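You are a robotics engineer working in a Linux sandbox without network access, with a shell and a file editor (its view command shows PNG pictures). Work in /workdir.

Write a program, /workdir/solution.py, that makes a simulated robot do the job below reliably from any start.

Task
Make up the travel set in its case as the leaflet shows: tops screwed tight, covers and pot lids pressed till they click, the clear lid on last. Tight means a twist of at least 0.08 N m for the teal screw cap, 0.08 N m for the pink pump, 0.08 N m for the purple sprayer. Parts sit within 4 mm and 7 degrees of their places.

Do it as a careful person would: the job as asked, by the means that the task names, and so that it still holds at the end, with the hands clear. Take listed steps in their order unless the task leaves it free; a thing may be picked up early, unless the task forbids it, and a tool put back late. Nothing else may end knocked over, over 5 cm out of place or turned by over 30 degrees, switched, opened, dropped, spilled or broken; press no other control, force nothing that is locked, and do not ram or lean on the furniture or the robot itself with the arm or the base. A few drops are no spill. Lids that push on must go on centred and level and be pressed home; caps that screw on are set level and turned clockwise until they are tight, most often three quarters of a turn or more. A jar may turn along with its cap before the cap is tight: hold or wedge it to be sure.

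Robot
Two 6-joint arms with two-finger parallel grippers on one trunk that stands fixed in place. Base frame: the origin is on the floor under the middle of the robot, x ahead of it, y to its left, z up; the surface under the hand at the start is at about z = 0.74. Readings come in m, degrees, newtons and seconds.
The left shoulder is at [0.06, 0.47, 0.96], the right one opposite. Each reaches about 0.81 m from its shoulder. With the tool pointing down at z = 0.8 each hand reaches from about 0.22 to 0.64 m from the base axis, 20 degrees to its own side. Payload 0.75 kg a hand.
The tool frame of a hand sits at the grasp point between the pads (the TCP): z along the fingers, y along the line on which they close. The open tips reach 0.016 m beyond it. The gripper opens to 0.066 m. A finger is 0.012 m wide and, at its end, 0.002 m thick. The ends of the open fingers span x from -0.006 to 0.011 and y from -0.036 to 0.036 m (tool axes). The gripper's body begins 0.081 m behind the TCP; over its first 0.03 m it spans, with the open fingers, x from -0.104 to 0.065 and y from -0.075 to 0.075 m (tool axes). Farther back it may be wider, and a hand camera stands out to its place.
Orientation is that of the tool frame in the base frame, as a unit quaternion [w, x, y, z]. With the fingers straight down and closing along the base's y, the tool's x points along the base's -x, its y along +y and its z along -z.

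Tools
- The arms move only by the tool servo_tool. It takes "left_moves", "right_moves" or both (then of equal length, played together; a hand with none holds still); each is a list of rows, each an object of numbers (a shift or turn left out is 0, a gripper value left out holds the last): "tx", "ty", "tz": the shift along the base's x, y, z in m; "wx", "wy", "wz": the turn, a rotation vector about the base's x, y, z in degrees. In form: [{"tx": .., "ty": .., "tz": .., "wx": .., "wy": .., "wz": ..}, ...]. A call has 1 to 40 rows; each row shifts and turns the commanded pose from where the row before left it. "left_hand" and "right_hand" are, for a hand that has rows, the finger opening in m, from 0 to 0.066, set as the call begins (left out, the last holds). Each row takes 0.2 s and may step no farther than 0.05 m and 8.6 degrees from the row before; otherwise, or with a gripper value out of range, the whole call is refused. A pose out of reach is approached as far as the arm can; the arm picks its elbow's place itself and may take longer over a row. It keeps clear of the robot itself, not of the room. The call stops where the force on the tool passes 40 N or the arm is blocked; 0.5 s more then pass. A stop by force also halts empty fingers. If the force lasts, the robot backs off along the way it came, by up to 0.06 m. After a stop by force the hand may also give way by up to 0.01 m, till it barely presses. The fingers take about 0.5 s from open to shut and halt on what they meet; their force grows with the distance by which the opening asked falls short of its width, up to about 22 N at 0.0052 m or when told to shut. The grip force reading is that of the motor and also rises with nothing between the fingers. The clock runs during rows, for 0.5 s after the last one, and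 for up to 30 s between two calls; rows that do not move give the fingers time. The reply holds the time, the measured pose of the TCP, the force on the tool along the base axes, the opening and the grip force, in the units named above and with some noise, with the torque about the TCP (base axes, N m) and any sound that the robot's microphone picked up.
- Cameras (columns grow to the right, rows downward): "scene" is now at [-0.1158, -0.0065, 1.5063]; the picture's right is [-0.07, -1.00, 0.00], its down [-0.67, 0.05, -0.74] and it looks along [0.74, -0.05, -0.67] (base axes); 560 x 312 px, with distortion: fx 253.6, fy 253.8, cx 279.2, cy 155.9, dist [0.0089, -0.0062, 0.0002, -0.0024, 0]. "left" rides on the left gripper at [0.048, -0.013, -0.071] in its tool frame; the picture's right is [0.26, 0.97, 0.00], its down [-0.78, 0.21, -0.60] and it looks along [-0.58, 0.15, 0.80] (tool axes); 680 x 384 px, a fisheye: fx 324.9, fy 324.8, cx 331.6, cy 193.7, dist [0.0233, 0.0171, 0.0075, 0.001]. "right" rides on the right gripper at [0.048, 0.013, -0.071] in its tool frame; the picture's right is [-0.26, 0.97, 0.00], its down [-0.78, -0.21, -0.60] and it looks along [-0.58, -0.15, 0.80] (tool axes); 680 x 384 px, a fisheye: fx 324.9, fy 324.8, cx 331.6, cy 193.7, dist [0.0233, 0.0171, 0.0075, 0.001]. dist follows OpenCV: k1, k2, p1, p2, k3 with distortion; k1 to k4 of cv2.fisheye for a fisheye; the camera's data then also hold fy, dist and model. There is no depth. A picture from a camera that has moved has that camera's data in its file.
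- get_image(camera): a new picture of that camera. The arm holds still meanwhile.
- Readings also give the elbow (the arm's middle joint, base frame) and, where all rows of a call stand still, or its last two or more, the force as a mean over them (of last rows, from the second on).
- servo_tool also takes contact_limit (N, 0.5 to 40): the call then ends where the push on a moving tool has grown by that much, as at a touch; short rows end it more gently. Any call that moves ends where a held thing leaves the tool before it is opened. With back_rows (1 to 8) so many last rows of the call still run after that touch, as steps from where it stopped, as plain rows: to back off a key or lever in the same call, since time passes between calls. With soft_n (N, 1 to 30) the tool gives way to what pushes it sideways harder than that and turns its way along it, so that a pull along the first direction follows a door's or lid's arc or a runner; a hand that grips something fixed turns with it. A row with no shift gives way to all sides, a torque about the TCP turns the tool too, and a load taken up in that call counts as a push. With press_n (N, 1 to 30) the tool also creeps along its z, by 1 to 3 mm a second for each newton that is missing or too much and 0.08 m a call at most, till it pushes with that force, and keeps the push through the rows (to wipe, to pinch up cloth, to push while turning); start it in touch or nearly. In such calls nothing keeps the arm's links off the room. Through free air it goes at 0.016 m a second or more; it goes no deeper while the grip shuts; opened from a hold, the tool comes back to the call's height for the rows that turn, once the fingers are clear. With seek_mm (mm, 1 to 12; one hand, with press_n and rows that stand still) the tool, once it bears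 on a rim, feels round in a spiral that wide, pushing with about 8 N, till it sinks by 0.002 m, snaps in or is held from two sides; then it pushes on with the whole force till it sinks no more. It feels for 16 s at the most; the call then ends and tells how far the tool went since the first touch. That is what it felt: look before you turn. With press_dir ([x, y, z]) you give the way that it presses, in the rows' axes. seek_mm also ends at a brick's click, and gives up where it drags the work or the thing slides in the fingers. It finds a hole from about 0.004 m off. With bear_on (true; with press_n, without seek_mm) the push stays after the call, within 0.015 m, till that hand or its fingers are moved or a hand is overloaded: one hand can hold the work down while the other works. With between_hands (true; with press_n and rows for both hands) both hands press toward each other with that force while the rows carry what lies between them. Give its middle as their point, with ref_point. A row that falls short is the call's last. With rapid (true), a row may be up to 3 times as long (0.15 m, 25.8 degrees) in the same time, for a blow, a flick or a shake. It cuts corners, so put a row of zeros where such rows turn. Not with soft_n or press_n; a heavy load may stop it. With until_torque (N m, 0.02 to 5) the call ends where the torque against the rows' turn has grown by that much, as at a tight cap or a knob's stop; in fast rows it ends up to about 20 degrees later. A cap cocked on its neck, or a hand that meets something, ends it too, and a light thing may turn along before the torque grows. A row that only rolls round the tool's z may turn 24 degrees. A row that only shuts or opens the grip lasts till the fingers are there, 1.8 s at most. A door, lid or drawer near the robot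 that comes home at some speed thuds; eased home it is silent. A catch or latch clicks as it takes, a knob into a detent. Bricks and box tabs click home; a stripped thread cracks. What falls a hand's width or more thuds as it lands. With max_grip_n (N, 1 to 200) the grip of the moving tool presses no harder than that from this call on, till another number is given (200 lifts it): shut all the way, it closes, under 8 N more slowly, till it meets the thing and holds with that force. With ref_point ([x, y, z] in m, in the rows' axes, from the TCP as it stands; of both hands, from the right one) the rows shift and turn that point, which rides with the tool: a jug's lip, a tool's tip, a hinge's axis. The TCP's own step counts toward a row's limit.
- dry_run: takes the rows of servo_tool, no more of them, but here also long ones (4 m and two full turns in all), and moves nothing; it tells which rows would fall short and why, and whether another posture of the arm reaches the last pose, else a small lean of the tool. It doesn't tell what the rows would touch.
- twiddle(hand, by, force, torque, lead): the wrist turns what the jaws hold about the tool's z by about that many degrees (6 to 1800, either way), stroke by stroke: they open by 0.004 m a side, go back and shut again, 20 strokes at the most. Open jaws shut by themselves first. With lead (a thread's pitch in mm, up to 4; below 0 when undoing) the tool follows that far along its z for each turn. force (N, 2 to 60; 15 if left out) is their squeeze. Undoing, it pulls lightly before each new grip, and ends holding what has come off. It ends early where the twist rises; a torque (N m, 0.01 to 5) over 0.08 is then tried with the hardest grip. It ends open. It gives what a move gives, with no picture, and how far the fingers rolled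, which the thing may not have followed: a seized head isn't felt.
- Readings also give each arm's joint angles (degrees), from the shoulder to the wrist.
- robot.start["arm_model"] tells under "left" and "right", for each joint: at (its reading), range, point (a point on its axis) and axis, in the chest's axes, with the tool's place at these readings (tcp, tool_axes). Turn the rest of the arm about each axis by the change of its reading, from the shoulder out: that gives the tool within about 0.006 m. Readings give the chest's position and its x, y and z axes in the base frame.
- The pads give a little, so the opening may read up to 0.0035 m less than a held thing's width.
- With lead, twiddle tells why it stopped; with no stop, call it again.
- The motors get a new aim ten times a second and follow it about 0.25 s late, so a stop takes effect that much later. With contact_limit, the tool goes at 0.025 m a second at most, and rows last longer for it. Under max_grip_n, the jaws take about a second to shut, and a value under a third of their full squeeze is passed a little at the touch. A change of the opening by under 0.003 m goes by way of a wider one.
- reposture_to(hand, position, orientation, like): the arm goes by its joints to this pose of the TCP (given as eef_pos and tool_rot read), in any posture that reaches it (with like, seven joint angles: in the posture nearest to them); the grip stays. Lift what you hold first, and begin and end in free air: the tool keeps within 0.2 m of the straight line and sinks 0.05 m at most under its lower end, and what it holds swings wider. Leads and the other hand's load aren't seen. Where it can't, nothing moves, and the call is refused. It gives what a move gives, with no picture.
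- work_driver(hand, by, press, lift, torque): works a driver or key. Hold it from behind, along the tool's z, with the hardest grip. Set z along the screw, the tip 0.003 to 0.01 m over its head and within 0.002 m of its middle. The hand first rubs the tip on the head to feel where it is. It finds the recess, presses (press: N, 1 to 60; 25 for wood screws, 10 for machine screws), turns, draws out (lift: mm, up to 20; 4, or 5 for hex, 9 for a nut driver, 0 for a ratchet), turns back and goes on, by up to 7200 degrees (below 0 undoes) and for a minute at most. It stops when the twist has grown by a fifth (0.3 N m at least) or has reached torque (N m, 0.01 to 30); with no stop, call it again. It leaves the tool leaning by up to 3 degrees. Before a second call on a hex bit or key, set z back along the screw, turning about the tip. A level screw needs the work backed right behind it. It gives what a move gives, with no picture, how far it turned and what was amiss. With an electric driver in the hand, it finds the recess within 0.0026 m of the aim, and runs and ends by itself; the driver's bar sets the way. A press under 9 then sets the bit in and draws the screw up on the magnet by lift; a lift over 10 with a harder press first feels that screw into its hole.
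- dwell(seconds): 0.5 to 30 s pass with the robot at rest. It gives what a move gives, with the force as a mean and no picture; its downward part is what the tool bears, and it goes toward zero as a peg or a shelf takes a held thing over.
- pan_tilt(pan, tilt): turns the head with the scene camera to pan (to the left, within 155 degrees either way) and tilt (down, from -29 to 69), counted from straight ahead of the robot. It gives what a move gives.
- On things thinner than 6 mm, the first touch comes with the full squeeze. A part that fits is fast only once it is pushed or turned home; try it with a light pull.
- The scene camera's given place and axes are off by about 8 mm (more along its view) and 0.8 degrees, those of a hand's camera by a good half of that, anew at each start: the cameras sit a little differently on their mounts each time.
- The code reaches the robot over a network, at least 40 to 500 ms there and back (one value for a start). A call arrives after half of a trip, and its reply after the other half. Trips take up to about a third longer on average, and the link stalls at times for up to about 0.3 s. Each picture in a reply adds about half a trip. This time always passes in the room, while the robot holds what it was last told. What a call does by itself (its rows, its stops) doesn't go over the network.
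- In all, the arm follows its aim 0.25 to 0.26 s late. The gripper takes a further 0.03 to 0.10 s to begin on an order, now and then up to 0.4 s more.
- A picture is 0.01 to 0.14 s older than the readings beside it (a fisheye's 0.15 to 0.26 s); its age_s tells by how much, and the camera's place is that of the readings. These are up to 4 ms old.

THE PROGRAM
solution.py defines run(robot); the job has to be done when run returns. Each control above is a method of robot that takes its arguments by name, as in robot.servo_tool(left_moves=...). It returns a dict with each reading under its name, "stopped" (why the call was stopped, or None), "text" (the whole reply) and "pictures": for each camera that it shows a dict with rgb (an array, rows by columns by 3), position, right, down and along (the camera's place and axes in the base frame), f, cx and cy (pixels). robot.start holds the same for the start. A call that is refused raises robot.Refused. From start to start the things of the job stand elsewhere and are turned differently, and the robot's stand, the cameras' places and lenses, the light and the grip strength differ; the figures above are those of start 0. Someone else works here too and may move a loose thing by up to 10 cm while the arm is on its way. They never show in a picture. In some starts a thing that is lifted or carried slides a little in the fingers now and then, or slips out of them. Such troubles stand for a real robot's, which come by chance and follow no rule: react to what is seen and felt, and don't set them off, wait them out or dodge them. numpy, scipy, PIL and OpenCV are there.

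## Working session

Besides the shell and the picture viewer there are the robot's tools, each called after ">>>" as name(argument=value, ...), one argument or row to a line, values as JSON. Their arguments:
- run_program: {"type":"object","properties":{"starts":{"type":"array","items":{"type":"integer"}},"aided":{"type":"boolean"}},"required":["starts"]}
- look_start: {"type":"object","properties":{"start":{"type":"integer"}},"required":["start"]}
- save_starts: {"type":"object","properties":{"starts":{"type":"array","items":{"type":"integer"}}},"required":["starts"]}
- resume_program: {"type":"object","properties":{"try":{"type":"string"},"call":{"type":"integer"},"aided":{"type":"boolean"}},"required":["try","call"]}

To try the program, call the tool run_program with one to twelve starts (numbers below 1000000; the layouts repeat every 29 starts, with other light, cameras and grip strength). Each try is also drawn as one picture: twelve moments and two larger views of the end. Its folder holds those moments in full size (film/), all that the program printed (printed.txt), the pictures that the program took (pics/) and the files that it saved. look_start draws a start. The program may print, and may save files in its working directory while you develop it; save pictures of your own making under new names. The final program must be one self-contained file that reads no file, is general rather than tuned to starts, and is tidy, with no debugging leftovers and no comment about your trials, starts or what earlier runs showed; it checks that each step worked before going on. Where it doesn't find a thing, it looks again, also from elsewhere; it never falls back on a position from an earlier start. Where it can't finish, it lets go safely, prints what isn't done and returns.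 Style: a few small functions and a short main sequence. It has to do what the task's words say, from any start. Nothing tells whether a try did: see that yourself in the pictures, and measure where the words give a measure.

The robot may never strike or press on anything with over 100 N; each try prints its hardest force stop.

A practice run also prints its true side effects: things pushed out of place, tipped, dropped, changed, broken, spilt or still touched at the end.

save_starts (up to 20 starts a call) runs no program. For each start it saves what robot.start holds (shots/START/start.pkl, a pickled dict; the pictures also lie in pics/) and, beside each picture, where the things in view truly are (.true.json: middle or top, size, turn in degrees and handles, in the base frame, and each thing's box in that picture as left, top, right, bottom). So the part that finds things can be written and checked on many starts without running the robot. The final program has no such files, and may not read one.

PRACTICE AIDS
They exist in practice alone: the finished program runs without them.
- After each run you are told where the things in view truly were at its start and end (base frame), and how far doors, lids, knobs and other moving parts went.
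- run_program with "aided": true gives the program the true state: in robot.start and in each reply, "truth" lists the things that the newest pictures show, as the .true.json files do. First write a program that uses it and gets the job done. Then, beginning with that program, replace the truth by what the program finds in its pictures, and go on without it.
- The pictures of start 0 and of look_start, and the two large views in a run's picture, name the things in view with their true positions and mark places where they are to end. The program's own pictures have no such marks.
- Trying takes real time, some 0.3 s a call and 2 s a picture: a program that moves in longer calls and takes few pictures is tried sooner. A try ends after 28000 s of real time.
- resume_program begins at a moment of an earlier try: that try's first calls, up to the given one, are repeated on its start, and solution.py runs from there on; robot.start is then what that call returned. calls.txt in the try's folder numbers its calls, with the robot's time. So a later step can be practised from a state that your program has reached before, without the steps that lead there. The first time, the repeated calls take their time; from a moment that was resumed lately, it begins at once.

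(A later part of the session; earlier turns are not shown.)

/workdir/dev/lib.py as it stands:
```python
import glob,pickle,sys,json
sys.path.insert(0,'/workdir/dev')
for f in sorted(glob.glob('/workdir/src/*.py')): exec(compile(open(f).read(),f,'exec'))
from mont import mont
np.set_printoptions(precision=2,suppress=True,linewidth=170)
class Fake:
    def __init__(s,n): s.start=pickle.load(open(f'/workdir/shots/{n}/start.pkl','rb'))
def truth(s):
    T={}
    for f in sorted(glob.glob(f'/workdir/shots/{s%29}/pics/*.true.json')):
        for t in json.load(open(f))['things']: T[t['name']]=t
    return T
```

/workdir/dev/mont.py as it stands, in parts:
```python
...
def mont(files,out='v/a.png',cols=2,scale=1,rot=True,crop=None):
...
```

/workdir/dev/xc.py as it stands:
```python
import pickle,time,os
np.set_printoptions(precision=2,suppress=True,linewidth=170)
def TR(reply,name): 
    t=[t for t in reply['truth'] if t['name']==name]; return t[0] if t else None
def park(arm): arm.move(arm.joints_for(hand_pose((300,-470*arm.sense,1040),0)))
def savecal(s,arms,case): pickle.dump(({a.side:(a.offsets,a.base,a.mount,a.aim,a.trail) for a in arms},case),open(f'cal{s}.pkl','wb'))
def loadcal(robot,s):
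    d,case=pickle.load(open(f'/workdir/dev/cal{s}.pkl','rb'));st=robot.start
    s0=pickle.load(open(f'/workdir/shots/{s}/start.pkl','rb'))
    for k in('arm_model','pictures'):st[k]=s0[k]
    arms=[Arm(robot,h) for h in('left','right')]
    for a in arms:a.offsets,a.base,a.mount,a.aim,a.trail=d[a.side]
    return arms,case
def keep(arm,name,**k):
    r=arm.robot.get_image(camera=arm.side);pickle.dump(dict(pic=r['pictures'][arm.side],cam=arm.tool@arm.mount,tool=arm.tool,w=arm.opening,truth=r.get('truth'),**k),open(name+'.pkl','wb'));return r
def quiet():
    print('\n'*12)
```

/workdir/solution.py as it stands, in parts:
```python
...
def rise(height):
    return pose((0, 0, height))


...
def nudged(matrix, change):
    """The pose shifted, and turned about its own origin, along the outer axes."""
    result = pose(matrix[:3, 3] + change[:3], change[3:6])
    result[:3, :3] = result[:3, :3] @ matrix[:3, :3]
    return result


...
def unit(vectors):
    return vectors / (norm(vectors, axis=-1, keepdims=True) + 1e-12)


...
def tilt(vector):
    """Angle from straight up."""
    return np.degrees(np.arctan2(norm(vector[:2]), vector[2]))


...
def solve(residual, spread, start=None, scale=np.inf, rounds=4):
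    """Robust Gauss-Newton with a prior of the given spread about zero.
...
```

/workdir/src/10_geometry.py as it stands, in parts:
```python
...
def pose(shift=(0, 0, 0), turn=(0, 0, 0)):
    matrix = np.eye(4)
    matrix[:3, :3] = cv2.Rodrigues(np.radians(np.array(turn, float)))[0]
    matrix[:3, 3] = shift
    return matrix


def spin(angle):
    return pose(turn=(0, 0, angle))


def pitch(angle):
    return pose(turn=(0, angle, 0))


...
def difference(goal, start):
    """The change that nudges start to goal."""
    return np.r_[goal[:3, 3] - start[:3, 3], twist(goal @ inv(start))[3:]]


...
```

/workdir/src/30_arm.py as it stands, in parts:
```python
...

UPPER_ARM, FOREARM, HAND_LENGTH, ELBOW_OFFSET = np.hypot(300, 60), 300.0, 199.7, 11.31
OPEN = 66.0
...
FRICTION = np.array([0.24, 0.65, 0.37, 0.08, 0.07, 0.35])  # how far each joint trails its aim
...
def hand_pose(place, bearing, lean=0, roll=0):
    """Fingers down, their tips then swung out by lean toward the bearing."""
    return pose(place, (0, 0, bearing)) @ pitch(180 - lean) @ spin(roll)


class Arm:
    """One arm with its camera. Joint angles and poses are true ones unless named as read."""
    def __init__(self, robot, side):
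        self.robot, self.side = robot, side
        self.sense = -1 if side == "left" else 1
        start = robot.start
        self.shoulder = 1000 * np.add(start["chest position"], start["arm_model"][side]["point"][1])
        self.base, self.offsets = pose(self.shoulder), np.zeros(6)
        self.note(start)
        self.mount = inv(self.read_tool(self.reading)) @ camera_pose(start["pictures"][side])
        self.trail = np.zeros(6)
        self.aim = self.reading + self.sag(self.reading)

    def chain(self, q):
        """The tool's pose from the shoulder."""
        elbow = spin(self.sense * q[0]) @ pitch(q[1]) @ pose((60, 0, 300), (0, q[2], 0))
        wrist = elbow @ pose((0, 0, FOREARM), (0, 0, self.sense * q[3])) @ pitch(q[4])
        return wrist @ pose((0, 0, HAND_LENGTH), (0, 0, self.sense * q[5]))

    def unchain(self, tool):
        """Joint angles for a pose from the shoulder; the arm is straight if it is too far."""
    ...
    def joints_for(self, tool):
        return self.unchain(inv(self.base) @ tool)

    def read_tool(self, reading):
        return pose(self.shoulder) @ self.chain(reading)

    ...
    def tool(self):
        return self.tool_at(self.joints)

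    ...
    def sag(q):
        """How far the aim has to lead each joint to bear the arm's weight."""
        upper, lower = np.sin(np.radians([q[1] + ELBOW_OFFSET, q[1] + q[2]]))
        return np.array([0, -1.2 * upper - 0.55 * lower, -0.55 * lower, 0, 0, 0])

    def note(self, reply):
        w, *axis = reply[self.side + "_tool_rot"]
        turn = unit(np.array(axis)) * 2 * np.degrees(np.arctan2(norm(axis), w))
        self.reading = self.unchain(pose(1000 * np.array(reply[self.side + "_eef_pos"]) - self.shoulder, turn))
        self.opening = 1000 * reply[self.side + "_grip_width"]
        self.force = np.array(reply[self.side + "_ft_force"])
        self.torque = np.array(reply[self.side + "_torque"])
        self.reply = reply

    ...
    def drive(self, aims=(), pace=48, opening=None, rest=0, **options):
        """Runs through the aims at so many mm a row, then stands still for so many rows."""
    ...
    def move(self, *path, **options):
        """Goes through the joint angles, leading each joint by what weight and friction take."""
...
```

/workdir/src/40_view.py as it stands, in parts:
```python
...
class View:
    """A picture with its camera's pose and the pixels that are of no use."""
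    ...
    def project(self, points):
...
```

```bash
cd /workdir && ls runs/007_start13 runs/007_start13/film start0/pics; head -c 1500 runs/007_start13/calls.txt; echo; cat shots/13/pics/*scene*.true.json | head -c 5000
```

```text
runs/007_start13:
cal13.pkl
calls.txt
film
film.png
green_pot_lid0.pkl
green_pot_lid1.pkl
green_travel_pot0.pkl
green_travel_pot1.pkl
hand-90.pkl
hand0.pkl
hand90.pkl
pics
pink_pump0.pkl
pink_pump1.pkl
pink_pump_cover0.pkl
pink_pump_cover1.pkl
pink_travel_bottle0.pkl
pink_travel_bottle1.pkl
printed.txt
purple_sprayer0.pkl
purple_sprayer1.pkl
purple_sprayer_cover0.pkl
purple_sprayer_cover1.pkl
solution.py
teal_screw_cap0.pkl
teal_screw_cap1.pkl
teal_travel_bottle0.pkl
teal_travel_bottle1.pkl

runs/007_start13/film:
00_0s.png
01_13s.png
02_27s.png
03_49s.png
04_63s.png
05_84s.png
06_98s.png
07_123s.png
08_141s.png
09_167s.png
10_187s.png
11_212s.png

start0/pics:
000_left.json
000_left.png
000_right.json
000_right.png
000_scene.json
000_scene.png
1 2.2 s servo_tool
2 4.8 s servo_tool
3 6.0 s pan_tilt
4 6.2 s get_image
5 9.9 s servo_tool
6 10.0 s get_image
7 12.8 s servo_tool
8 12.9 s get_image
9 15.6 s servo_tool
10 15.8 s get_image
11 19.3 s servo_tool
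12 19.4 s get_image
13 23.8 s servo_tool
14 23.9 s get_image
15 27.2 s servo_tool
16 27.3 s get_image
17 31.7 s servo_tool
18 31.8 s get_image
19 35.4 s servo_tool
20 35.5 s get_image
21 37.4 s servo_tool
22 37.5 s get_image
23 42.0 s servo_tool
24 45.7 s servo_tool
25 45.8 s get_image
26 48.8 s servo_tool
27 48.9 s get_image
28 51.6 s servo_tool
29 51.8 s get_image
30 55.3 s servo_tool
31 55.4 s get_image
32 59.6 s servo_tool
33 59.7 s get_image
34 62.8 s servo_tool
35 62.9 s get_image
36 67.3 s servo_tool
37 67.4 s get_image
38 71.0 s servo_tool
39 71.1 s get_image
40 73.0 s servo_tool
41 73.1 s get_image
42 77.4 s servo_tool
43 80.8 s servo_tool
44 81.0 s get_image
45 84.2 s servo_tool
46 84.4 s get_image
47 85.5 s servo_tool
48 89.5 s servo_tool
49 89.6 s get_image
50 92.9 s servo_tool
51 93.0 s get_image
52 94.3 s servo_tool
53 97.5 s servo_tool
54 97.7 s get_image
55 101.0 s servo_tool
56 101.1 s get_image
57 102.4 s servo_tool
58 107.4 s servo_tool
59 107.5 s get_image
60 110.8 s servo_tool
61 110.9 s get_image
62 112.2 s servo_tool
63 115.5 s servo_tool
64 119.7 s servo_tool
65 119.8 s get_image
66 123.1 s servo_tool
67 123.2 s get_image
68 124.5 s servo_tool
69 128.5 s servo_tool
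70 128.7 s get_image
71 131.9 s servo_tool
72 132.1 s get_image
73 133.4 s servo_
{"time_s": 0.0, "things": [{"name": "teal travel bottle", "centre": [0.438, 0.265, 0.79], "size": [0.035, 0.035, 0.084], "yaw": 176.0, "tilt": 0, "foot_top_z": [0.748, 0.832], "box": [228, 136, 241, 154]}, {"name": "pink travel bottle", "centre": [0.318, 0.446, 0.757], "size": [0.035, 0.035, 0.084], "yaw": -11.0, "tilt": 90, "foot_top_z": [0.74, 0.775], "box": [170, 162, 194, 178]}, {"name": "purple travel bottle", "centre": [0.321, 0.153, 0.79], "size": [0.035, 0.035, 0.084], "yaw": -61.0, "tilt": 0, "foot_top_z": [0.748, 0.832], "box": [251, 163, 263, 183]}, {"name": "yellow travel pot", "centre": [0.29, 0.278, 0.766], "size": [0.039, 0.039, 0.04], "yaw": -70.0, "tilt": 25, "foot_top_z": [0.737, 0.794], "box": [216, 173, 229, 185]}, {"name": "green travel pot", "centre": [0.41, 0.211, 0.768], "size": [0.039, 0.039, 0.04], "yaw": 93.0, "tilt": 0, "foot_top_z": [0.748, 0.788], "box": [242, 148, 252, 161]}, {"name": "clear case lid", "centre": [0.517, 0.396, 0.816], "size": [0.18, 0.126, 0.136], "yaw": 5.0, "tilt": 0, "foot_top_z": [0.748, 0.884], "box": [181, 99, 228, 150]}, {"name": "teal screw cap", "centre": [0.315, -0.05, 0.757], "size": [0.026, 0.026, 0.018], "yaw": -60.0, "tilt": 0, "foot_top_z": [0.748, 0.766], "box": [309, 179, 317, 188]}, {"name": "pink pump", "centre": [0.367, 0.048, 0.76], "size": [0.026, 0.026, 0.089], "yaw": 127.0, "tilt": 88, "foot_top_z": [0.745, 0.775], "box": [280, 159, 294, 178]}, {"name": "purple sprayer", "centre": [0.519, -0.312, 0.76], "size": [0.026, 0.026, 0.089], "yaw": 149.0, "tilt": 88, "foot_top_z": [0.745, 0.775], "box": [369, 140, 390, 153]}, {"name": "pink pump cover", "centre": [0.314, -0.31, 0.762], "size": [0.026, 0.026, 0.028], "yaw": -133.0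, "tilt": 0, "foot_top_z": [0.748, 0.776], "box": [382, 186, 392, 196]}, {"name": "purple sprayer cover", "centre": [0.488, -0.388, 0.753], "size": [0.026, 0.026, 0.028], "yaw": -171.0, "tilt": 90, "foot_top_z": [0.738, 0.768], "box": [395, 152, 405, 159]}, {"name": "yellow pot lid", "centre": [0.441, -0.375, 0.753], "size": [0.04, 0.04, 0.016], "yaw": 105.0, "tilt": 15, "foot_top_z": [0.739, 0.767], "box": [393, 160, 404, 171]}, {"name": "green pot lid", "centre": [0.358, -0.12, 0.756], "size": [0.04, 0.04, 0.016], "yaw": 54.0, "tilt": 0, "foot_top_z": [0.748, 0.764], "box": [326, 171, 338, 182]}, {"name": "brown felt board", "centre": [0.455, 0.018, 0.771], "size": [0.76, 0.31, 0.062], "yaw": -90.0, "tilt": 0, "foot_top_z": [0.74, 0.802], "box": [193, 119, 401, 199]}, {"name": "travel case", "centre": [0.495, 0.018, 0.764], "size": [0.184, 0.13, 0.032], "yaw": -90.0, "tilt": 0, "foot_top_z": [0.748, 0.78], "box": [274, 128, 321, 160]}]}
```

View /workdir/start0/pics/000_scene.png

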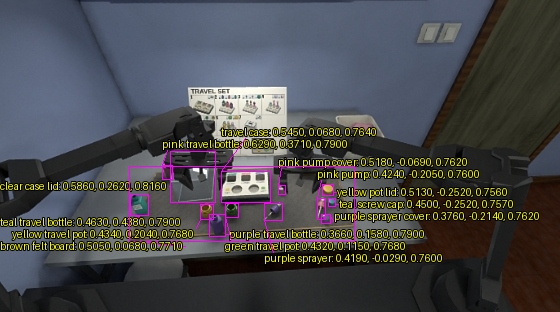

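```bash
cd /workdir && cat > dev/a20.py <<'E'
exec(open('/workdir/dev/lib.py').read())
ims=[]
T=truth(13)
for n in ['teal travel bottle','green travel pot','pink travel bottle','pink pump','teal screw cap','green pot lid','pink pump cover','purple sprayer cover','purple sprayer']:
    for i in (0,1):
        d=pickle.load(open('/workdir/runs/007_start13/'+n.replace(' ','_')+f'{i}.pkl','rb'))
        v=View(d['pic'],d['cam']);c=v.project(np.array(T[n]['centre'])*1000)
        r=96 if 'bottle' in n or n in('pink pump','purple sprayer') else 64
        im=cv2.getRectSubPix(d['pic']['rgb'],(2*r,2*r),tuple(map(float,np.round(c)+.5)))
        ims.append(cv2.resize(im,(320,320),interpolation=cv2.INTER_CUBIC)[::-1,::-1])
mont(ims,'/workdir/v/a.png',6,1,False)
E
cat dev/mont.py; python dev/a20.py
```

```text
import sys
from PIL import Image, ImageDraw
def mont(files,out='v/a.png',cols=2,scale=1,rot=True,crop=None):
    ims=[]
    for f in files:
        im=(Image.open(f) if isinstance(f,str) else Image.fromarray(f)).convert('RGB')
        if crop: im=im.crop(crop)
        if rot and not(isinstance(f,str) and 'scene' in f): im=im.rotate(180)
        im=im.resize((int(im.width*scale),int(im.height*scale)),Image.LANCZOS)
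        if isinstance(f,str): ImageDraw.Draw(im).text((3,3),f.split('/')[-1],fill=(255,255,0))
        ims.append(im)
    w=max(i.width for i in ims);h=max(i.height for i in ims)
    W=Image.new('RGB',(w*min(cols,len(ims)),h*((len(ims)+cols-1)//cols)))
    for i,im in enumerate(ims): W.paste(im,(i%cols*w,i//cols*h))
    W.save(out)
if __name__=='__main__':
    mont(sys.argv[4:],sys.argv[1],int(sys.argv[2]),float(sys.argv[3]))
```

View /workdir/v/a.png

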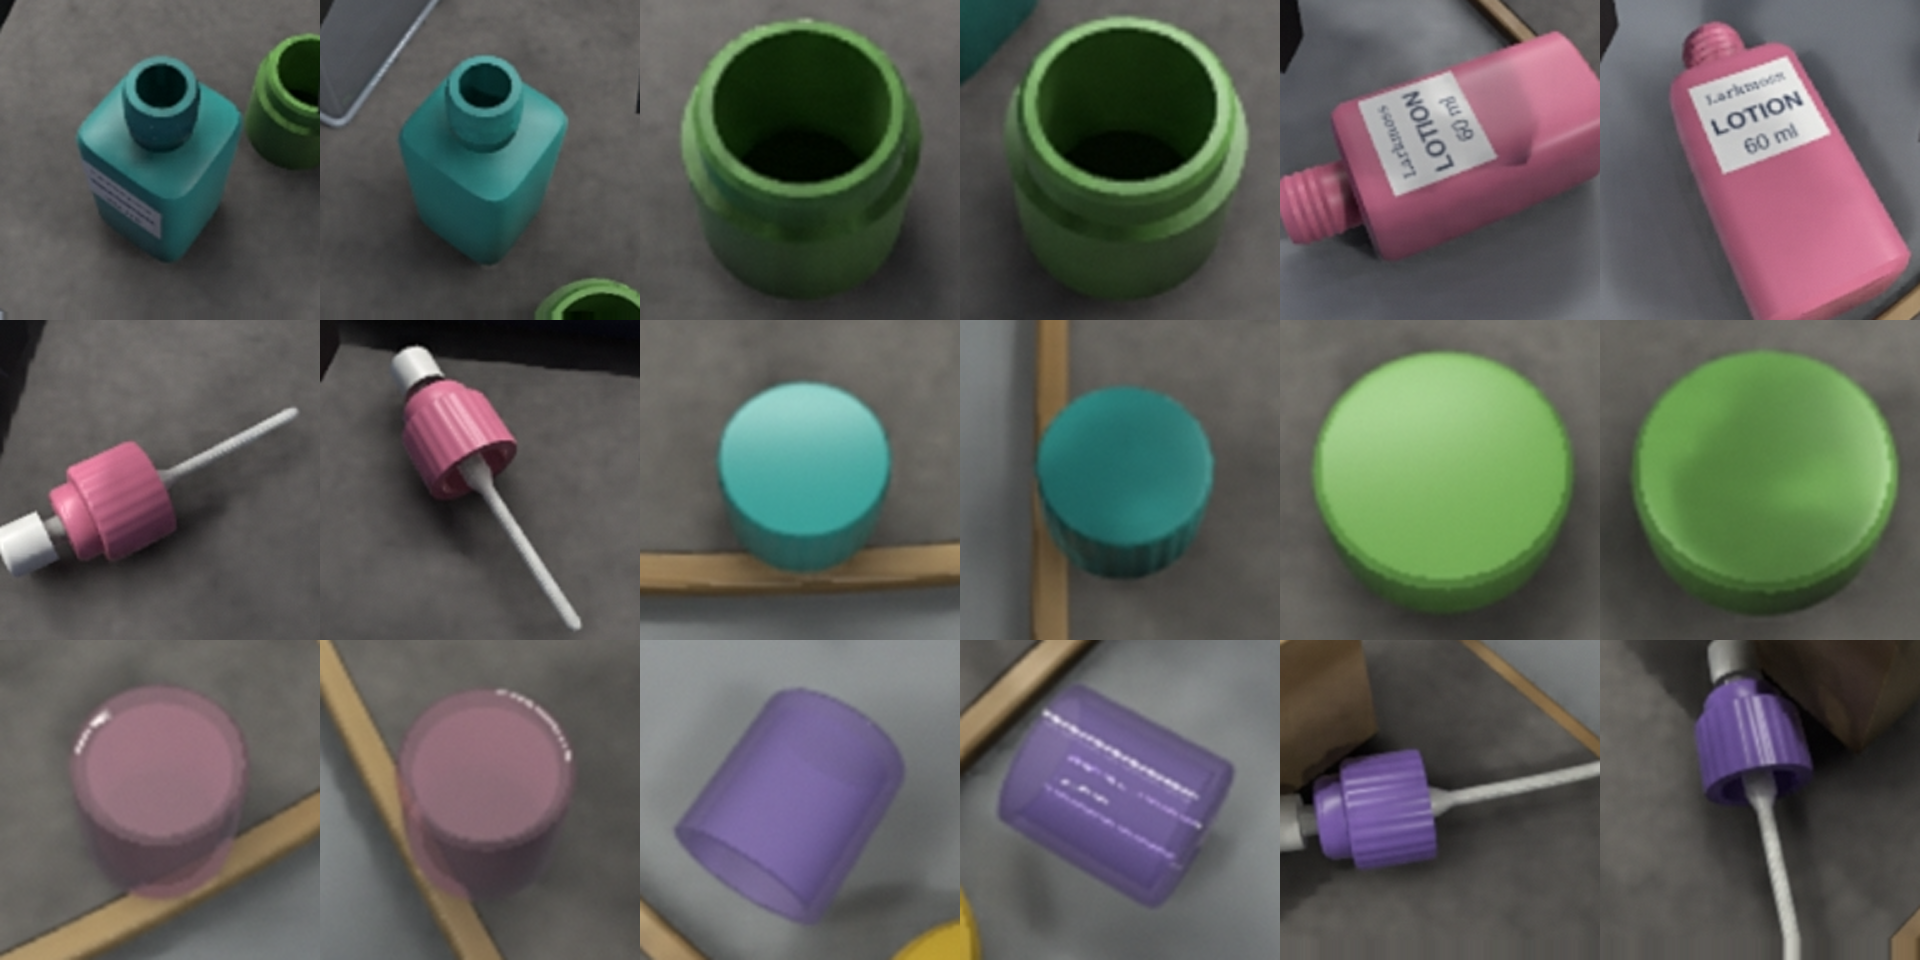

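```bash
cd /workdir && cat > dev/a21.py <<'E'
exec(open('/workdir/dev/lib.py').read())
for s in (1,13):
    log=pickle.load(open(f'/workdir/runs/005_start{s}/log.pkl','rb'))
    print(type(log),len(log)); e=log[5]; print(e.keys() if isinstance(e,dict) else [type(x) for x in e])
    break
E
python dev/a21.py; cat dev/e2.py | head -60
```

```text
<class 'tuple'> 2
def jgo(a,q,log,**k):
    q0=ik(a.h,a.cp,a.cR);n=1
    while True:
        P=[fk(a.h,q0+(q-q0)*i/n) for i in range(n+1)]
        D=[np.r_[P[i+1][0]-P[i][0],Rot.from_matrix(P[i+1][1]@P[i][1].T).as_rotvec(degrees=True)] for i in range(n)]
        if all(np.linalg.norm(d[:3])<.045 and np.linalg.norm(d[3:])<8.4 for d in D):break
        n+=1
    rows=[dict(zip(('tx','ty','tz','wx','wy','wz'),map(float,d))) for d in D]+[{'tx':0.}]*2
    for i in range(0,len(rows),40): r=a.r.servo_tool(**{a.h+'_moves':rows[i:i+40]},**k)
    a.take(r);a.cp,a.cR=P[-1]
    if r['stopped'] or 'short' in r['text']: print(r['text'])
    log.append(dict(h=a.h,qc=q,p=a.p,R=a.R,q=a.q,f=a.f,m=r[a.h+'_torque'],w=a.w,t=r['time_s']))
def run(robot):
    rng=np.random.default_rng(1)
    C=np.array([t for t in robot.start['truth'] if t['name']=='travel case'][0]['centre'])
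    L=A(robot,'left');R=A(robot,'right');log=[]
    R.go([.3,-.45,1.05]);L.go([.3,.5,1.05])
    robot.pan_tilt(pan=0,tilt=52);scene=robot.get_image(camera='scene')
    for a in (L,R):
        home=ik(a.h,a.cp,a.cR);n=0
        while n<22:
            az0=-45 if a is L else 45
            T=tool(az0+rng.uniform(-50,50),rng.uniform(5,55),rng.choice([0,0,130,-130])+rng.uniform(-40,40))
            look=T@unit([-.55,0,.83]);cam=C-look*rng.uniform(.2,.36)+rng.normal(0,.015,3);p=cam-T@[.048,0,-.071]
            q=ik(a.h,p,T)
            if q is None or p[2]<.93 or cam[2]<.95 or q[2]<36 or q[1]>66 or not 15<q[4]<120 or abs(q[3])>100 or abs(q[5])>168: continue
            q0=ik(a.h,a.cp,a.cR)
            if min(fk(a.h,q0+(q-q0)*t)[0][2] for t in np.linspace(0,1,9))<.925: continue
            n+=1
            jgo(a,q,log,**{a.h+'_hand':[.066,.066,.04,.02,0.][n] if n<5 else .066});log[-1]['pic']=a.pic()['pictures'][a.h]
            if n in(8,16):
                for k in range(12):
                    q=q+np.array([1,-1,-1,1,1,1])*(.35 if k<6 else -.35)*np.array([1,1,1,2,2,2])
                    jgo(a,q,log)
                    if n==8: log[-1]['pic']=a.pic()['pictures'][a.h]
        jgo(a,home,log)
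    pickle.dump((log,scene),open('log.pkl','wb'))Traceback (most recent call last):
  File "/workdir/dev/a21.py", line 4, in <module>
    print(type(log),len(log)); e=log[5]; print(e.keys() if isinstance(e,dict) else [type(x) for x in e])
                                 ~~~^^^
IndexError: tuple index out of range
```

```bash
cd /workdir && cat > dev/a21.py <<'E'
exec(open('/workdir/dev/lib.py').read())
for s in (1,13):
    log,_=pickle.load(open(f'/workdir/runs/005_start{s}/log.pkl','rb'))
    for h in('left','right'):
        a=Arm(Fake(s),h);E=[];Q=[]
        for e in log:
            if e['h']!=h: continue
            q=np.array(e['q']); q=np.delete(q,2) if len(q)==7 else q
            T=np.eye(4);T[:3,:3]=e['R'];T[:3,3]=e['p']*1000
            E.append(np.r_[difference(T,a.read_tool(q)),a.unchain(inv(pose(a.shoulder))@T)-q])
        E=np.array(E);np.set_printoptions(precision=3);print(h,a.shoulder,'\n',E.mean(0),'\n',E.std(0))
print(Fake(1).start['arm_model']['left'])
E
python dev/a21.py
```

```text
left [ 60.  470.1 959.9] 
 [-0.212  0.158  0.202 -0.027  0.014  0.035  0.004 -0.069  0.069  0.002 -0.003  0.06 ] 
 [0.253 0.288 0.387 0.065 0.052 0.057 0.032 0.073 0.151 0.072 0.104 0.086]
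right [  60.  -469.9  959.9] 
 [-0.218 -0.334  0.294  0.021  0.006 -0.041 -0.012 -0.111  0.127  0.02  -0.027  0.018] 
 [0.275 0.247 0.336 0.058 0.064 0.073 0.035 0.056 0.108 0.089 0.102 0.095]
left [ 59.9 469.9 960.1] 
 [-0.157  0.333  0.09  -0.044  0.017  0.034 -0.019 -0.114  0.174  0.019 -0.07   0.047] 
 [0.263 0.282 0.383 0.062 0.046 0.072 0.038 0.071 0.13  0.082 0.112 0.102]
right [  59.9 -470.1  960.1] 
 [-0.115 -0.119  0.019  0.025  0.007 -0.037 -0.002 -0.053  0.08  -0.003 -0.039  0.054] 
 [0.281 0.258 0.309 0.063 0.061 0.067 0.037 0.046 0.097 0.089 0.103 0.094]
{'at': [61.09, 21.27, 0.0, 61.13, 0.12, 98.9, 60.83], 'range': [[-175.0, 175.0], [-104.0, 70.0], [0.0, 0.0], [2.0, 178.0], [-175.0, 175.0], [-105.0, 126.0], [-175.0, 175.0]], 'point': [[0.06, 0.47, -0.048], [0.06, 0.47, 0.0], [0.06, 0.47, 0.0], [0.1394, 0.3261, 0.258], [0.2353, 0.1526, 0.2844], [0.2832, 0.0658, 0.2976], [0.2819, 0.0678, 0.1929]], 'axis': [[0.0, 0.0, -1.0], [0.8754, 0.4834, 0.0], [0.0, 0.0, 0.0], [0.8754, 0.4834, 0.0], [-0.4792, 0.8677, -0.1321], [0.8755, 0.4832, -0.002], [0.0128, -0.019, 0.9997]], 'slides': [False, False, False, False, False, False, False], 'tcp': [0.2807, 0.0696, 0.0979], 'tool_axes': [[-0.9999, 0.0039, 0.0121], [0.0041, 0.9998, 0.019], [-0.0121, 0.019, -0.9997]]}
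```

```bash
cd /workdir && cat > dev/a21.py <<'E'
exec(open('/workdir/dev/lib.py').read())
from scipy.optimize import least_squares
D=[]
for s in (1,2,6,13):
    log,_=pickle.load(open(f'/workdir/runs/005_start{s}/log.pkl','rb'))
    for e in log:
        q=np.array(e['q']); q=np.delete(q,2) if len(q)==7 else q
        T=np.eye(4);T[:3,:3]=e['R'];T[:3,3]=e['p']*1000
        D.append((-1 if e['h']=='left' else 1,q,T,s))
def fk(x,s,q):
    el=pose((60+x[0],-s*(470+x[1]),960+x[2]))@spin(s*q[0])@pitch(q[1])@pose((60+x[3],0,300+x[4]),(0,q[2],0))
    w=el@pose((0,0,300+x[5]),(0,0,s*q[3]))@pitch(q[4])
    return w@pose((0,0,200+x[6]),(0,0,s*q[5]))@pose((x[7],x[8],0))
def res(x): return np.concatenate([difference(T,fk(x,s,q))*[1,1,1,5,5,5] for s,q,T,_ in D])
np.set_printoptions(precision=3)
r=least_squares(res,np.zeros(9));print(r.x,r.fun.reshape(-1,6).mean(0),r.fun.reshape(-1,6).std(0))
m=np.array([0,0,0,0,0,0,1,1,1.]);r=least_squares(lambda x:res(x*m),np.zeros(9));print(r.x*m,r.fun.reshape(-1,6).mean(0),r.fun.reshape(-1,6).std(0))
F=r.fun.reshape(-1,6)
for s in(1,2,6,13):
  for h in(-1,1): print(s,h,F[[d[3]==s and d[0]==h for d in D]].mean(0))
print([Fake(i).start['chest position'] for i in range(8)])
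E
python dev/a21.py
```

```text
[ 0.016 -0.005  0.007 -0.488 -0.019  0.031 -0.254 -0.086  0.014] [-0.    -0.     0.    -0.037  0.071 -0.026] [0.244 0.26  0.34  0.357 0.301 0.375]
[ 0.    -0.     0.    -0.     0.     0.    -0.554  0.01   0.002] [-0.134  0.02  -0.06  -0.037  0.071 -0.026] [0.278 0.349 0.358 0.357 0.301 0.375]
1 -1 [-0.091  0.232 -0.107 -0.133  0.068  0.174]
1 1 [-0.149 -0.184 -0.032  0.103  0.028 -0.203]
2 -1 [-0.118  0.197 -0.061 -0.233  0.066  0.108]
2 1 [-0.177 -0.188 -0.061  0.14   0.158 -0.203]
6 -1 [-0.155  0.286 -0.094 -0.138  0.035  0.125]
6 1 [-0.104 -0.22   0.     0.06   0.098 -0.19 ]
13 -1 [-0.135  0.206 -0.019 -0.218  0.085  0.169]
13 1 [-0.146 -0.17  -0.106  0.123  0.034 -0.186]
[[0.0002, 0.0001, 0.9599], [-0.0, 0.0001, 0.9599], [0.0, -0.0, 0.9601], [0.0, 0.0001, 0.9601], [0.0001, -0.0001, 0.96], [-0.0, -0.0001, 0.9598], [-0.0001, 0.0001, 0.96], [0.0, -0.0, 0.96]]
```

```bash
cd /workdir && python - <<'E'
s=open('src/30_arm.py').read()
s=s.replace("UPPER_ARM, FOREARM, HAND_LENGTH, ELBOW_OFFSET = np.hypot(300, 60), 300.0, 199.7, 11.31","ELBOW, FOREARM, HAND_LENGTH = np.array([59.55, 0, 300]), 300.0, 199.75\nUPPER_ARM, ELBOW_OFFSET = norm(ELBOW), tilt(ELBOW)")
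s=s.replace("pose((60, 0, 300), (0, q[2], 0))","pose(ELBOW, (0, q[2], 0))")
s=s.replace('self.shoulder = 1000 * np.add(start["chest position"], start["arm_model"][side]["point"][1])','self.shoulder = np.round(1000 * np.add(start["chest position"], start["arm_model"][side]["point"][1]))')
s=s.replace('''        w, *axis = reply[self.side + "_tool_rot"]
        turn = unit(np.array(axis)) * 2 * np.degrees(np.arctan2(norm(axis), w))
        self.reading = self.unchain(pose(1000 * np.array(reply[self.side + "_eef_pos"]) - self.shoulder, turn))
''','''        rounded, place = np.delete(reply[self.side + "_joint angles"], 2), 1000 * np.array(reply[self.side + "_eef_pos"])
        self.reading = rounded + solve(lambda x: (self.read_tool(rounded + x)[:3, 3] - place) / 0.1, [0.03] * 6, rounds=1)[0]
''')
open('src/30_arm.py','w').write(s)
E
cat >> dev/xc.py <<'E'

LOG=open('log.txt','a',buffering=1)
def log(*a): print(*a,file=LOG)
def st(a,tag=''):
    r=a.reply;log(f"[{tag}] t={r['time_s']} tcp",a.tool[:3,3],'lag',a.aim-a.reading-a.sag(a.reading),'F',a.force,'M',a.torque,f"w={a.opening:.1f} g={r[a.side+'_finger_force']}",r['stopped'] or '',extra(r))
def extra(r):
    return ' | '.join(l for l in r['text'].split('\n') if l and not l.startswith(('time_s','left_','right_','chest','head','truth')))
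def line(a,goal,step=10,start=None,**k):
    s=a.tool if start is None else start;d=difference(goal,s);n=max(1,int(np.ceil(max(norm(d[:3])/step,norm(d[3:])/6))))
    a.move(*[a.joints_for(nudged(s,d*i/n)) for i in range(1,n+1)],**k)
def settle(a,goal,n=8,tol=.25):
    for i in range(n):
        d=difference(goal,a.tool);e=a.joints_for(goal)-a.joints;log('  settle',d,e,a.trail)
        if norm(d[:2])<tol and abs(d[2])<1 and norm(d[3:])<.4: return
        need=np.abs(e)>np.array([.015,.05,.04,.1,.05,.2]);tr=np.where(need,np.sign(e),a.trail)
        step=need*e+.85*FRICTION*(tr-a.trail);a.trail=tr
        a.drive([a.aim+step])
def tru(a,name,cam='scene'):
    r=a.robot.get_image(camera=cam);t=TR(r,name);log('   truth',name,t and (t['centre'],t['yaw'],t['tilt'],t['foot_top_z']));return t
E
cat > dev/e4.py <<'E'
def run(robot):
    (L,R),case=loadcal(robot,13);a=L
    log(robot.start['text'])
    obj=pose((438,265,748),(0,0,176+180));G=rise(54)@pitch(180-25)
    a.move(a.joints_for(rise(130)@obj@G),opening=60)
    line(a,rise(50)@obj@G);settle(a,rise(50)@obj@G);keep(a,'pre')
    line(a,obj@G,start=rise(50)@obj@G);st(a,'down');settle(a,obj@G);keep(a,'at')
    a.drive(rest=1,opening=0);st(a,'shut');keep(a,'shut');tru(a,'teal travel bottle','left')
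    line(a,rise(80)@obj@G);st(a,'lift');keep(a,'lift');tru(a,'teal travel bottle','left')
    W=case@pose((27,56,0));log(a.joints_for(W@G))
    a.move(a.joints_for(rise(50)@W@G));line(a,rise(6)@W@G,start=rise(50)@W@G);settle(a,rise(6)@W@G);keep(a,'hover');tru(a,'teal travel bottle','left')
    R.move(R.joints_for(hand_pose((440,-20,850),50,35)),rest=2);keep(R,'side0')
    for z in range(4,-34,-3):
        line(a,rise(z)@W@G);st(a,z)
        if z in(-2,-14):keep(R,'side%d'%z)
    keep(a,'in');keep(R,'side1');tru(a,'teal travel bottle','right');tru(a,'travel case','right')
    a.drive(rest=1,opening=50);st(a,'open');keep(R,'side2');tru(a,'teal travel bottle','right')
    line(a,rise(80)@W@G);keep(a,'after');tru(a,'teal travel bottle','right');tru(a,'travel case','right')
E
cat src/*.py dev/xc.py dev/e4.py > solution.py
```

```text
(no output)
```

>>> resume_program(
  try="runs/007_start13",
  call=42,
  aided=true,
)

```text
start 13: the program ran to its end; ended at 132 s after 65 calls; force stops 0; side effects: none; picture: runs/008_start13/film.png
truly, at the start (base frame, m): teal travel bottle middle [0.438, 0.265, 0.79], turned 176.0 degrees; pink travel bottle middle [0.318, 0.446, 0.757], turned -11.0 degrees; purple travel bottle middle [0.321, 0.153, 0.79], turned -61.0 degrees; yellow travel pot middle [0.29, 0.278, 0.766], turned -70.0 degrees; green travel pot middle [0.41, 0.211, 0.768], turned 93.0 degrees; clear case lid middle [0.517, 0.396, 0.816], turned 5.0 degrees; teal screw cap middle [0.315, -0.05, 0.757], turned -60.0 degrees; pink pump middle [0.367, 0.048, 0.76], turned 127.0 degrees; purple sprayer middle [0.519, -0.312, 0.76], turned 149.0 degrees; pink pump cover middle [0.314, -0.31, 0.762], turned -133.0 degrees; purple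 sprayer cover middle [0.488, -0.388, 0.753], turned -171.0 degrees; yellow pot lid middle [0.441, -0.375, 0.753], turned 105.0 degrees; green pot lid middle [0.358, -0.12, 0.756], turned 54.0 degrees; brown felt board middle [0.455, 0.018, 0.771], turned -90.0 degrees; travel case middle [0.495, 0.018, 0.764], turned -90.0 degrees
truly, at the end (base frame, m): teal travel bottle middle [0.523, 0.073, 0.796], turned 180.0 degrees; pink travel bottle middle [0.318, 0.446, 0.757], turned -11.0 degrees; purple travel bottle middle [0.321, 0.153, 0.79], turned -61.0 degrees; yellow travel pot middle [0.29, 0.278, 0.766], turned -70.0 degrees; green travel pot middle [0.41, 0.211, 0.768], turned 93.0 degrees; clear case lid middle [0.517, 0.396, 0.816], turned 5.0 degrees; teal screw cap middle [0.315, -0.05, 0.757], turned -60.0 degrees; pink pump middle [0.367, 0.048, 0.76], turned 127.0 degrees; purple sprayer middle [0.519, -0.312, 0.76], turned 149.0 degrees; pink pump cover middle [0.314, -0.31, 0.762], turned -133.0 degrees; purple sprayer cover middle [0.488, -0.388, 0.753], turned -171.0 degrees; yellow pot lid middle [0.441, -0.375, 0.753], turned 105.0 degrees; green pot lid middle [0.358, -0.12, 0.756], turned 54.0 degrees; travel case middle [0.495, 0.018, 0.764], turned -90.0 degrees; brown felt board middle [0.455, 0.018, 0.771], turned -90.0 degrees; travel set leaflet middle [0.743, -0.006, 0.873], turned -94.0 degrees
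```

```bash
cd /workdir && cat > dev/see.py <<'E'
# see.py dir cols scale names...   (crop around the fingertips)
import sys,pickle;sys.path.insert(0,'/workdir/dev')
from mont import mont
import numpy as np,cv2
d=sys.argv[1];ims=[]
for n in sys.argv[4:]:
    im=pickle.load(open(f'{d}/{n}.pkl','rb'))['pic']['rgb'][::-1,::-1][:,100:580].copy();cv2.putText(im,n,(4,16),0,.6,(255,255,0),1);ims.append(im)
mont(ims,'/workdir/v/a.png',int(sys.argv[2]),float(sys.argv[3]),False)
E
cut -c1-260 runs/008_start13/log.txt; python dev/see.py runs/008_start13 4 0.9 pre at shut lift hover in after side0 side-2 side-14 side1 side2
```

```text
time_s: 77.4
left_eef_pos: [0.2984, 0.4742, 1.0376]
left_tool_rot: [0.009, 0.021, 0.999, 0.026]
left_ft_force: [0.8, 0.2, -0.2]
left_torque: [0.01, -0.03, -0.02]
left_grip_width: 0.066
left_finger_force: 0.0
left_joint angles: [1.5, -23.4, 0.0, 117.6, -3.0, 84.8, -0.7]
left_elbow: [-0.0032, 0.4749, 1.2581]
right_eef_pos: [0.3007, -0.4684, 1.0396]
right_tool_rot: [0.009, -0.002, 1.0, 0.003]
right_ft_force: [1.6, 0.2, 1.5]
right_torque: [-0.03, -0.06, 0.01]
right_grip_width: 0.0661
right_finger_force: 0.0
right_joint angles: [0.1, -23.0, 0.0, 116.8, 0.3, 85.2, -0.2]
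right_elbow: [-0.0014, -0.4718, 1.258]
right joints allow a turn about the tool's z of: [170.0, -170.0]
chest position: [-0.0001, -0.0001, 0.9601]
chest axes: [[1.0, 0.0, 0.0], [0.0, 1.0, 0.0], [0.0, 0.0, 1.0]]
head pan, tilt: [0.1, 52.1]
  settle [-0.   -0.34  1.76 -0.19 -0.31 -0.29] [-0.   -0.34  0.21 -0.09 -0.3  -0.14] [ 1.  1.  1. -1. -1.  1.]
  settle [ 0.56 -0.35  1.33 -0.18 -0.22  0.05] [-0.01 -0.16  0.   -0.09 -0.1   0.16] [ 1. -1.  1. -1. -1.  1.]
  settle [ 1.46 -0.29  1.31  0.08 -0.27 -0.11] [-0.01 -0.02 -0.21 -0.29  0.08  0.06] [ 1. -1.  1. -1. -1.  1.]
  settle [ 0.34 -0.1  -0.28  0.03  0.12  0.2 ] [ 0.    0.14 -0.19  0.11  0.2   0.06] [ 1. -1. -1. -1.  1.  1.]
  settle [-1.2   0.51 -1.17  0.16  0.23 -0.26] [-0.01  0.02  0.17  0.21 -0.01 -0.44] [ 1.  1. -1.  1.  1.  1.]
  settle [ 0.49  0.29  0.48 -0.29 -0.36  0.36] [-0.02 -0.13  0.22 -0.59 -0.4   0.96] [ 1.  1.  1.  1.  1. -1.]
  settle [-0.41  0.76 -0.27  0.02  0.19  0.23] [-0.06 -0.01  0.01  0.22  0.18 -0.04] [-1. -1.  1. -1. -1.  1.]
  settle [ 1.04 -0.93  0.34  0.02 -0.27 -0.54] [ 0.    0.05 -0.07 -0.19 -0.3  -0.34] [-1. -1.  1.  1.  1.  1.]
[down] t=90.5 tcp [438.69 265.51 800.7 ] lag [-0.24  0.31  0.71 -0.12 -0.51 -0.25] F [ 1.1 -0.5  1.2] M [ 0.03  0.03 -0.01] w=60.1 g=0.1  left joints allow a turn about the tool's z of: [240.0, -110.0]
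  settle [-0.69 -0.51  1.3  -0.1  -0.2  -0.74] [-0.   -0.34  0.34 -0.04 -0.44 -0.6 ] [-1.  1.  1. -1. -1.  1.]
  settle [ 0.38 -0.87  1.46 -0.44 -0.11  0.43] [ 0.02 -0.19 -0.03  0.25 -0.07  0.3 ] [-1. -1.  1. -1. -1. -1.]
  settle [ 1.72  0.87  0.6   0.47 -0.54 -0.36] [ 0.01  0.03 -0.02 -1.65  0.04  1.  ] [ 1. -1.  1.  1. -1.  1.]
  settle [ 0.48  0.19 -0.3   0.03 -0.06  0.21] [ 0.    0.1  -0.07 -0.35  0.06  0.5 ] [ 1. -1.  1. -1. -1.  1.]
  settle [-1.11 -0.86 -1.08 -0.2   0.46 -0.03] [-0.01  0.11 -0.08  1.35 -0.04 -1.2 ] [ 1.  1. -1. -1.  1.  1.]
  settle [-0.2  -0.15  0.   -0.36 -0.01  0.35] [-0.04 -0.05  0.12  0.05 -0.24  0.4 ] [ 1.  1. -1.  1.  1. -1.]
  settle [-0.18  0.08  0.47  0.17  0.07 -0.3 ] [-0.   -0.08 -0.02  0.35  0.14 -0.7 ] [-1. -1.  1.  1. -1.  1.]
[shut] t=97.2 tcp [437.26 264.36 801.79] lag [-0.27 -0.79  0.57 -0.79 -0.52  0.78] F [ 2.2 -2.   1.5] M [ 0.    0.01 -0.01] w=34.1 g=33.2  left joints allow a turn about the tool's z of: [240.0, -110.0]
   truth teal travel bottle ([0.437, 0.265, 0.79], 176.0, 0, [0.748, 0.832])
[lift] t=100.0 tcp [437.15 265.34 880.16] lag [-0.16 -0.94 -0.18 -0.43 -0.39  0.3 ] F [-0.7  0.3 -1.5] M [-0.01 -0.03  0.03] w=34.1 g=32.8  left joints allow a turn about the tool's z of: [220.0, -130.0]
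   truth teal travel bottle ([0.437, 0.265, 0.869], 175.0, 1, [0.826, 0.911])
[ 47.1   48.55  61.03 -22.17  55.01  57.04]
  settle [ 0.9   2.4  -1.66 -0.04 -0.45 -0.02] [-0.14 -0.35  1.13 -0.57 -1.06  0.43] [-0.42  1.    1.   -1.   -1.    1.  ]
  settle [ 1.47 -0.3   4.24 -0.3  -0.25 -0.2 ] [-0.12 -0.36 -0.08  0.13 -0.07 -0.37] [-1. -1.  1. -1. -1.  1.]
  settle [-1.04 -0.05  0.24  0.12  0.18  0.28] [ 0.1   0.03 -0.16  0.04  0.45  0.23] [-1. -1. -1.  1. -1. -1.]
  settle [-0.4  -1.52  0.31 -0.06  0.01 -0.29] [ 0.09  0.07 -0.2   0.13  0.01 -0.27] [ 1. -1. -1.  1.  1.  1.]
  settle [-0.38 -1.32  0.02 -0.13 -0.02  0.03] [ 0.1   0.09 -0.17  0.04  0.02  0.13] [ 1.  1. -1.  1.  1. -1.]
  settle [-1.01 -1.04 -1.04 -0.09  0.05 -0.03] [ 0.12  0.06  0.07  0.05 -0.13  0.13] [ 1.  1. -1.  1.  1. -1.]
  settle [-1.1   0.55 -1.3   0.12  0.24  0.34] [0.05 0.07 0.05 0.03 0.25 0.33] [ 1.  1.  1.  1. -1. -1.]
  settle [ 0.75 -0.88  0.92  0.   -0.25 -0.17] [ 0.05  0.06 -0.22 -0.17 -0.02 -0.07] [1. 1. 1. 1. 1. 1.]
   truth teal travel bottle ([0.522, 0.074, 0.829], 180.0, 0, [0.787, 0.871])
[4] t=115.7 tcp [521.43  73.37 839.12] lag [-0.07  0.67 -0.16  0.18 -0.33 -0.33] F [-3.5  3.5 -0.4] M [-0.02 -0.01 -0.04] w=34.1 g=32.9  left joints allow a turn about the tool's z of: [230.0, -120.0]
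[1] t=116.5 tcp [520.9   73.84 835.52] lag [-0.33  0.53  0.77  0.02 -0.81 -0.38] F [-1.8  0.7  0.7] M [0.05 0.01 0.  ] w=34.1 g=32.8  left joints allow a turn about the tool's z of: [230.0, -120.0]
[-2] t=117.4 tcp [520.95  73.6  831.92] lag [-0.36  0.42  0.9  -0.16 -0.85  0.06] F [-1.1  0.4  0.1] M [0.06 0.04 0.06] w=34.1 g=32.8  left joints allow a turn about the tool's z of: [230.0, -120.0]
[-5] t=118.4 tcp [521.36  73.27 830.45] lag [-0.36  0.5   1.02 -0.21 -0.92  0.22] F [0.1 0.  0.2] M [0.03 0.05 0.03] w=34.1 g=33.0  left joints allow a turn about the tool's z of: [230.0, -120.0]
[-8] t=119.2 tcp [521.8   72.98 827.37] lag [-0.35  0.43  1.12 -0.22 -0.87  0.29] F [0.1 0.5 1.7] M [0.04 0.05 0.03] w=34.1 g=33.5  left joints allow a turn about the tool's z of: [230.0, -120.0]
[-11] t=120.0 tcp [521.88  73.04 825.77] lag [-0.34  0.6   1.06 -0.21 -0.9   0.17] F [0.4 0.  0. ] M [0.06 0.05 0.02] w=34.1 g=33.5  left joints allow a turn about the tool's z of: [230.0, -120.0]
[-14] t=120.9 tcp [521.88  73.01 822.54] lag [-0.34  0.59  1.04 -0.22 -0.86  0.12] F [-0.2  0.2  0.1] M [0.04 0.03 0.02] w=34.1 g=32.7  left joints allow a turn about the tool's z of: [230.0, -120.0]
[-17] t=121.9 tcp [521.59  73.11 819.08] lag [-0.34  0.52  1.12 -0.33 -1.    0.2 ] F [-0.1 -0.6  1. ] M [0.05 0.02 0.03] w=34.1 g=33.2  left joints allow a turn about the tool's z of: [230.0, -120.0]
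[-20] t=122.7 tcp [521.43  73.29 815.56] lag [-0.31  0.47  1.15 -0.44 -1.08  0.49] F [-0.6  0.2  0.4] M [0.03 0.03 0.02] w=34.1 g=33.3  left joints allow a turn about the tool's z of: [230.0, -120.0]
[-23] t=123.5 tcp [521.46  72.91 812.85] lag [-0.31  0.46  1.24 -0.55 -1.11  0.66] F [0.2 0.3 1.2] M [0.   0.03 0.04] w=34.1 g=33.2  left joints allow a turn about the tool's z of: [230.0, -110.0]
[-26] t=124.4 tcp [521.89  72.89 809.67] lag [-0.28  0.41  1.29 -0.55 -1.05  0.74] F [ 0.2 -0.3  1.1] M [ 0.02  0.03 -0.01] w=34.1 g=33.1  left joints allow a turn about the tool's z of: [230.0, -110.0]
[-29] t=125.2 tcp [522.06  73.01 807.51] lag [-0.28  0.54  1.18 -0.45 -0.98  0.61] F [-0.4 -0.6  1.1] M [0.01 0.08 0.03] w=34.1 g=33.0  left joints allow a turn about the tool's z of: [230.0, -110.0]
[-32] t=126.0 tcp [522.43  72.87 807.35] lag [-0.28  0.79  1.24 -0.46 -1.18  0.58] F [-2.   1.5  4.6] M [ 0.05  0.06 -0.01] w=34.1 g=32.8  left joints allow a turn about the tool's z of: [230.0, -110.0]
   truth teal travel bottle ([0.523, 0.073, 0.796], 180.0, 0, [0.754, 0.838])
   truth travel case ([0.495, 0.018, 0.764], -90.0, 0, [0.748, 0.78])
[open] t=127.8 tcp [522.42  73.03 803.7 ] lag [-0.27  0.43  1.22 -0.36 -0.9   0.48] F [ 0.9 -1.3  0.4] M [0.04 0.02 0.02] w=49.9 g=0.1  left joints allow a turn about the tool's z of: [230.0, -110.0]
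   truth teal travel bottle ([0.523, 0.073, 0.796], 180.0, 0, [0.754, 0.838])
   truth teal travel bottle ([0.523, 0.073, 0.796], 180.0, 0, [0.754, 0.838])
   truth travel case ([0.495, 0.018, 0.764], -90.0, 0, [0.748, 0.78])
```

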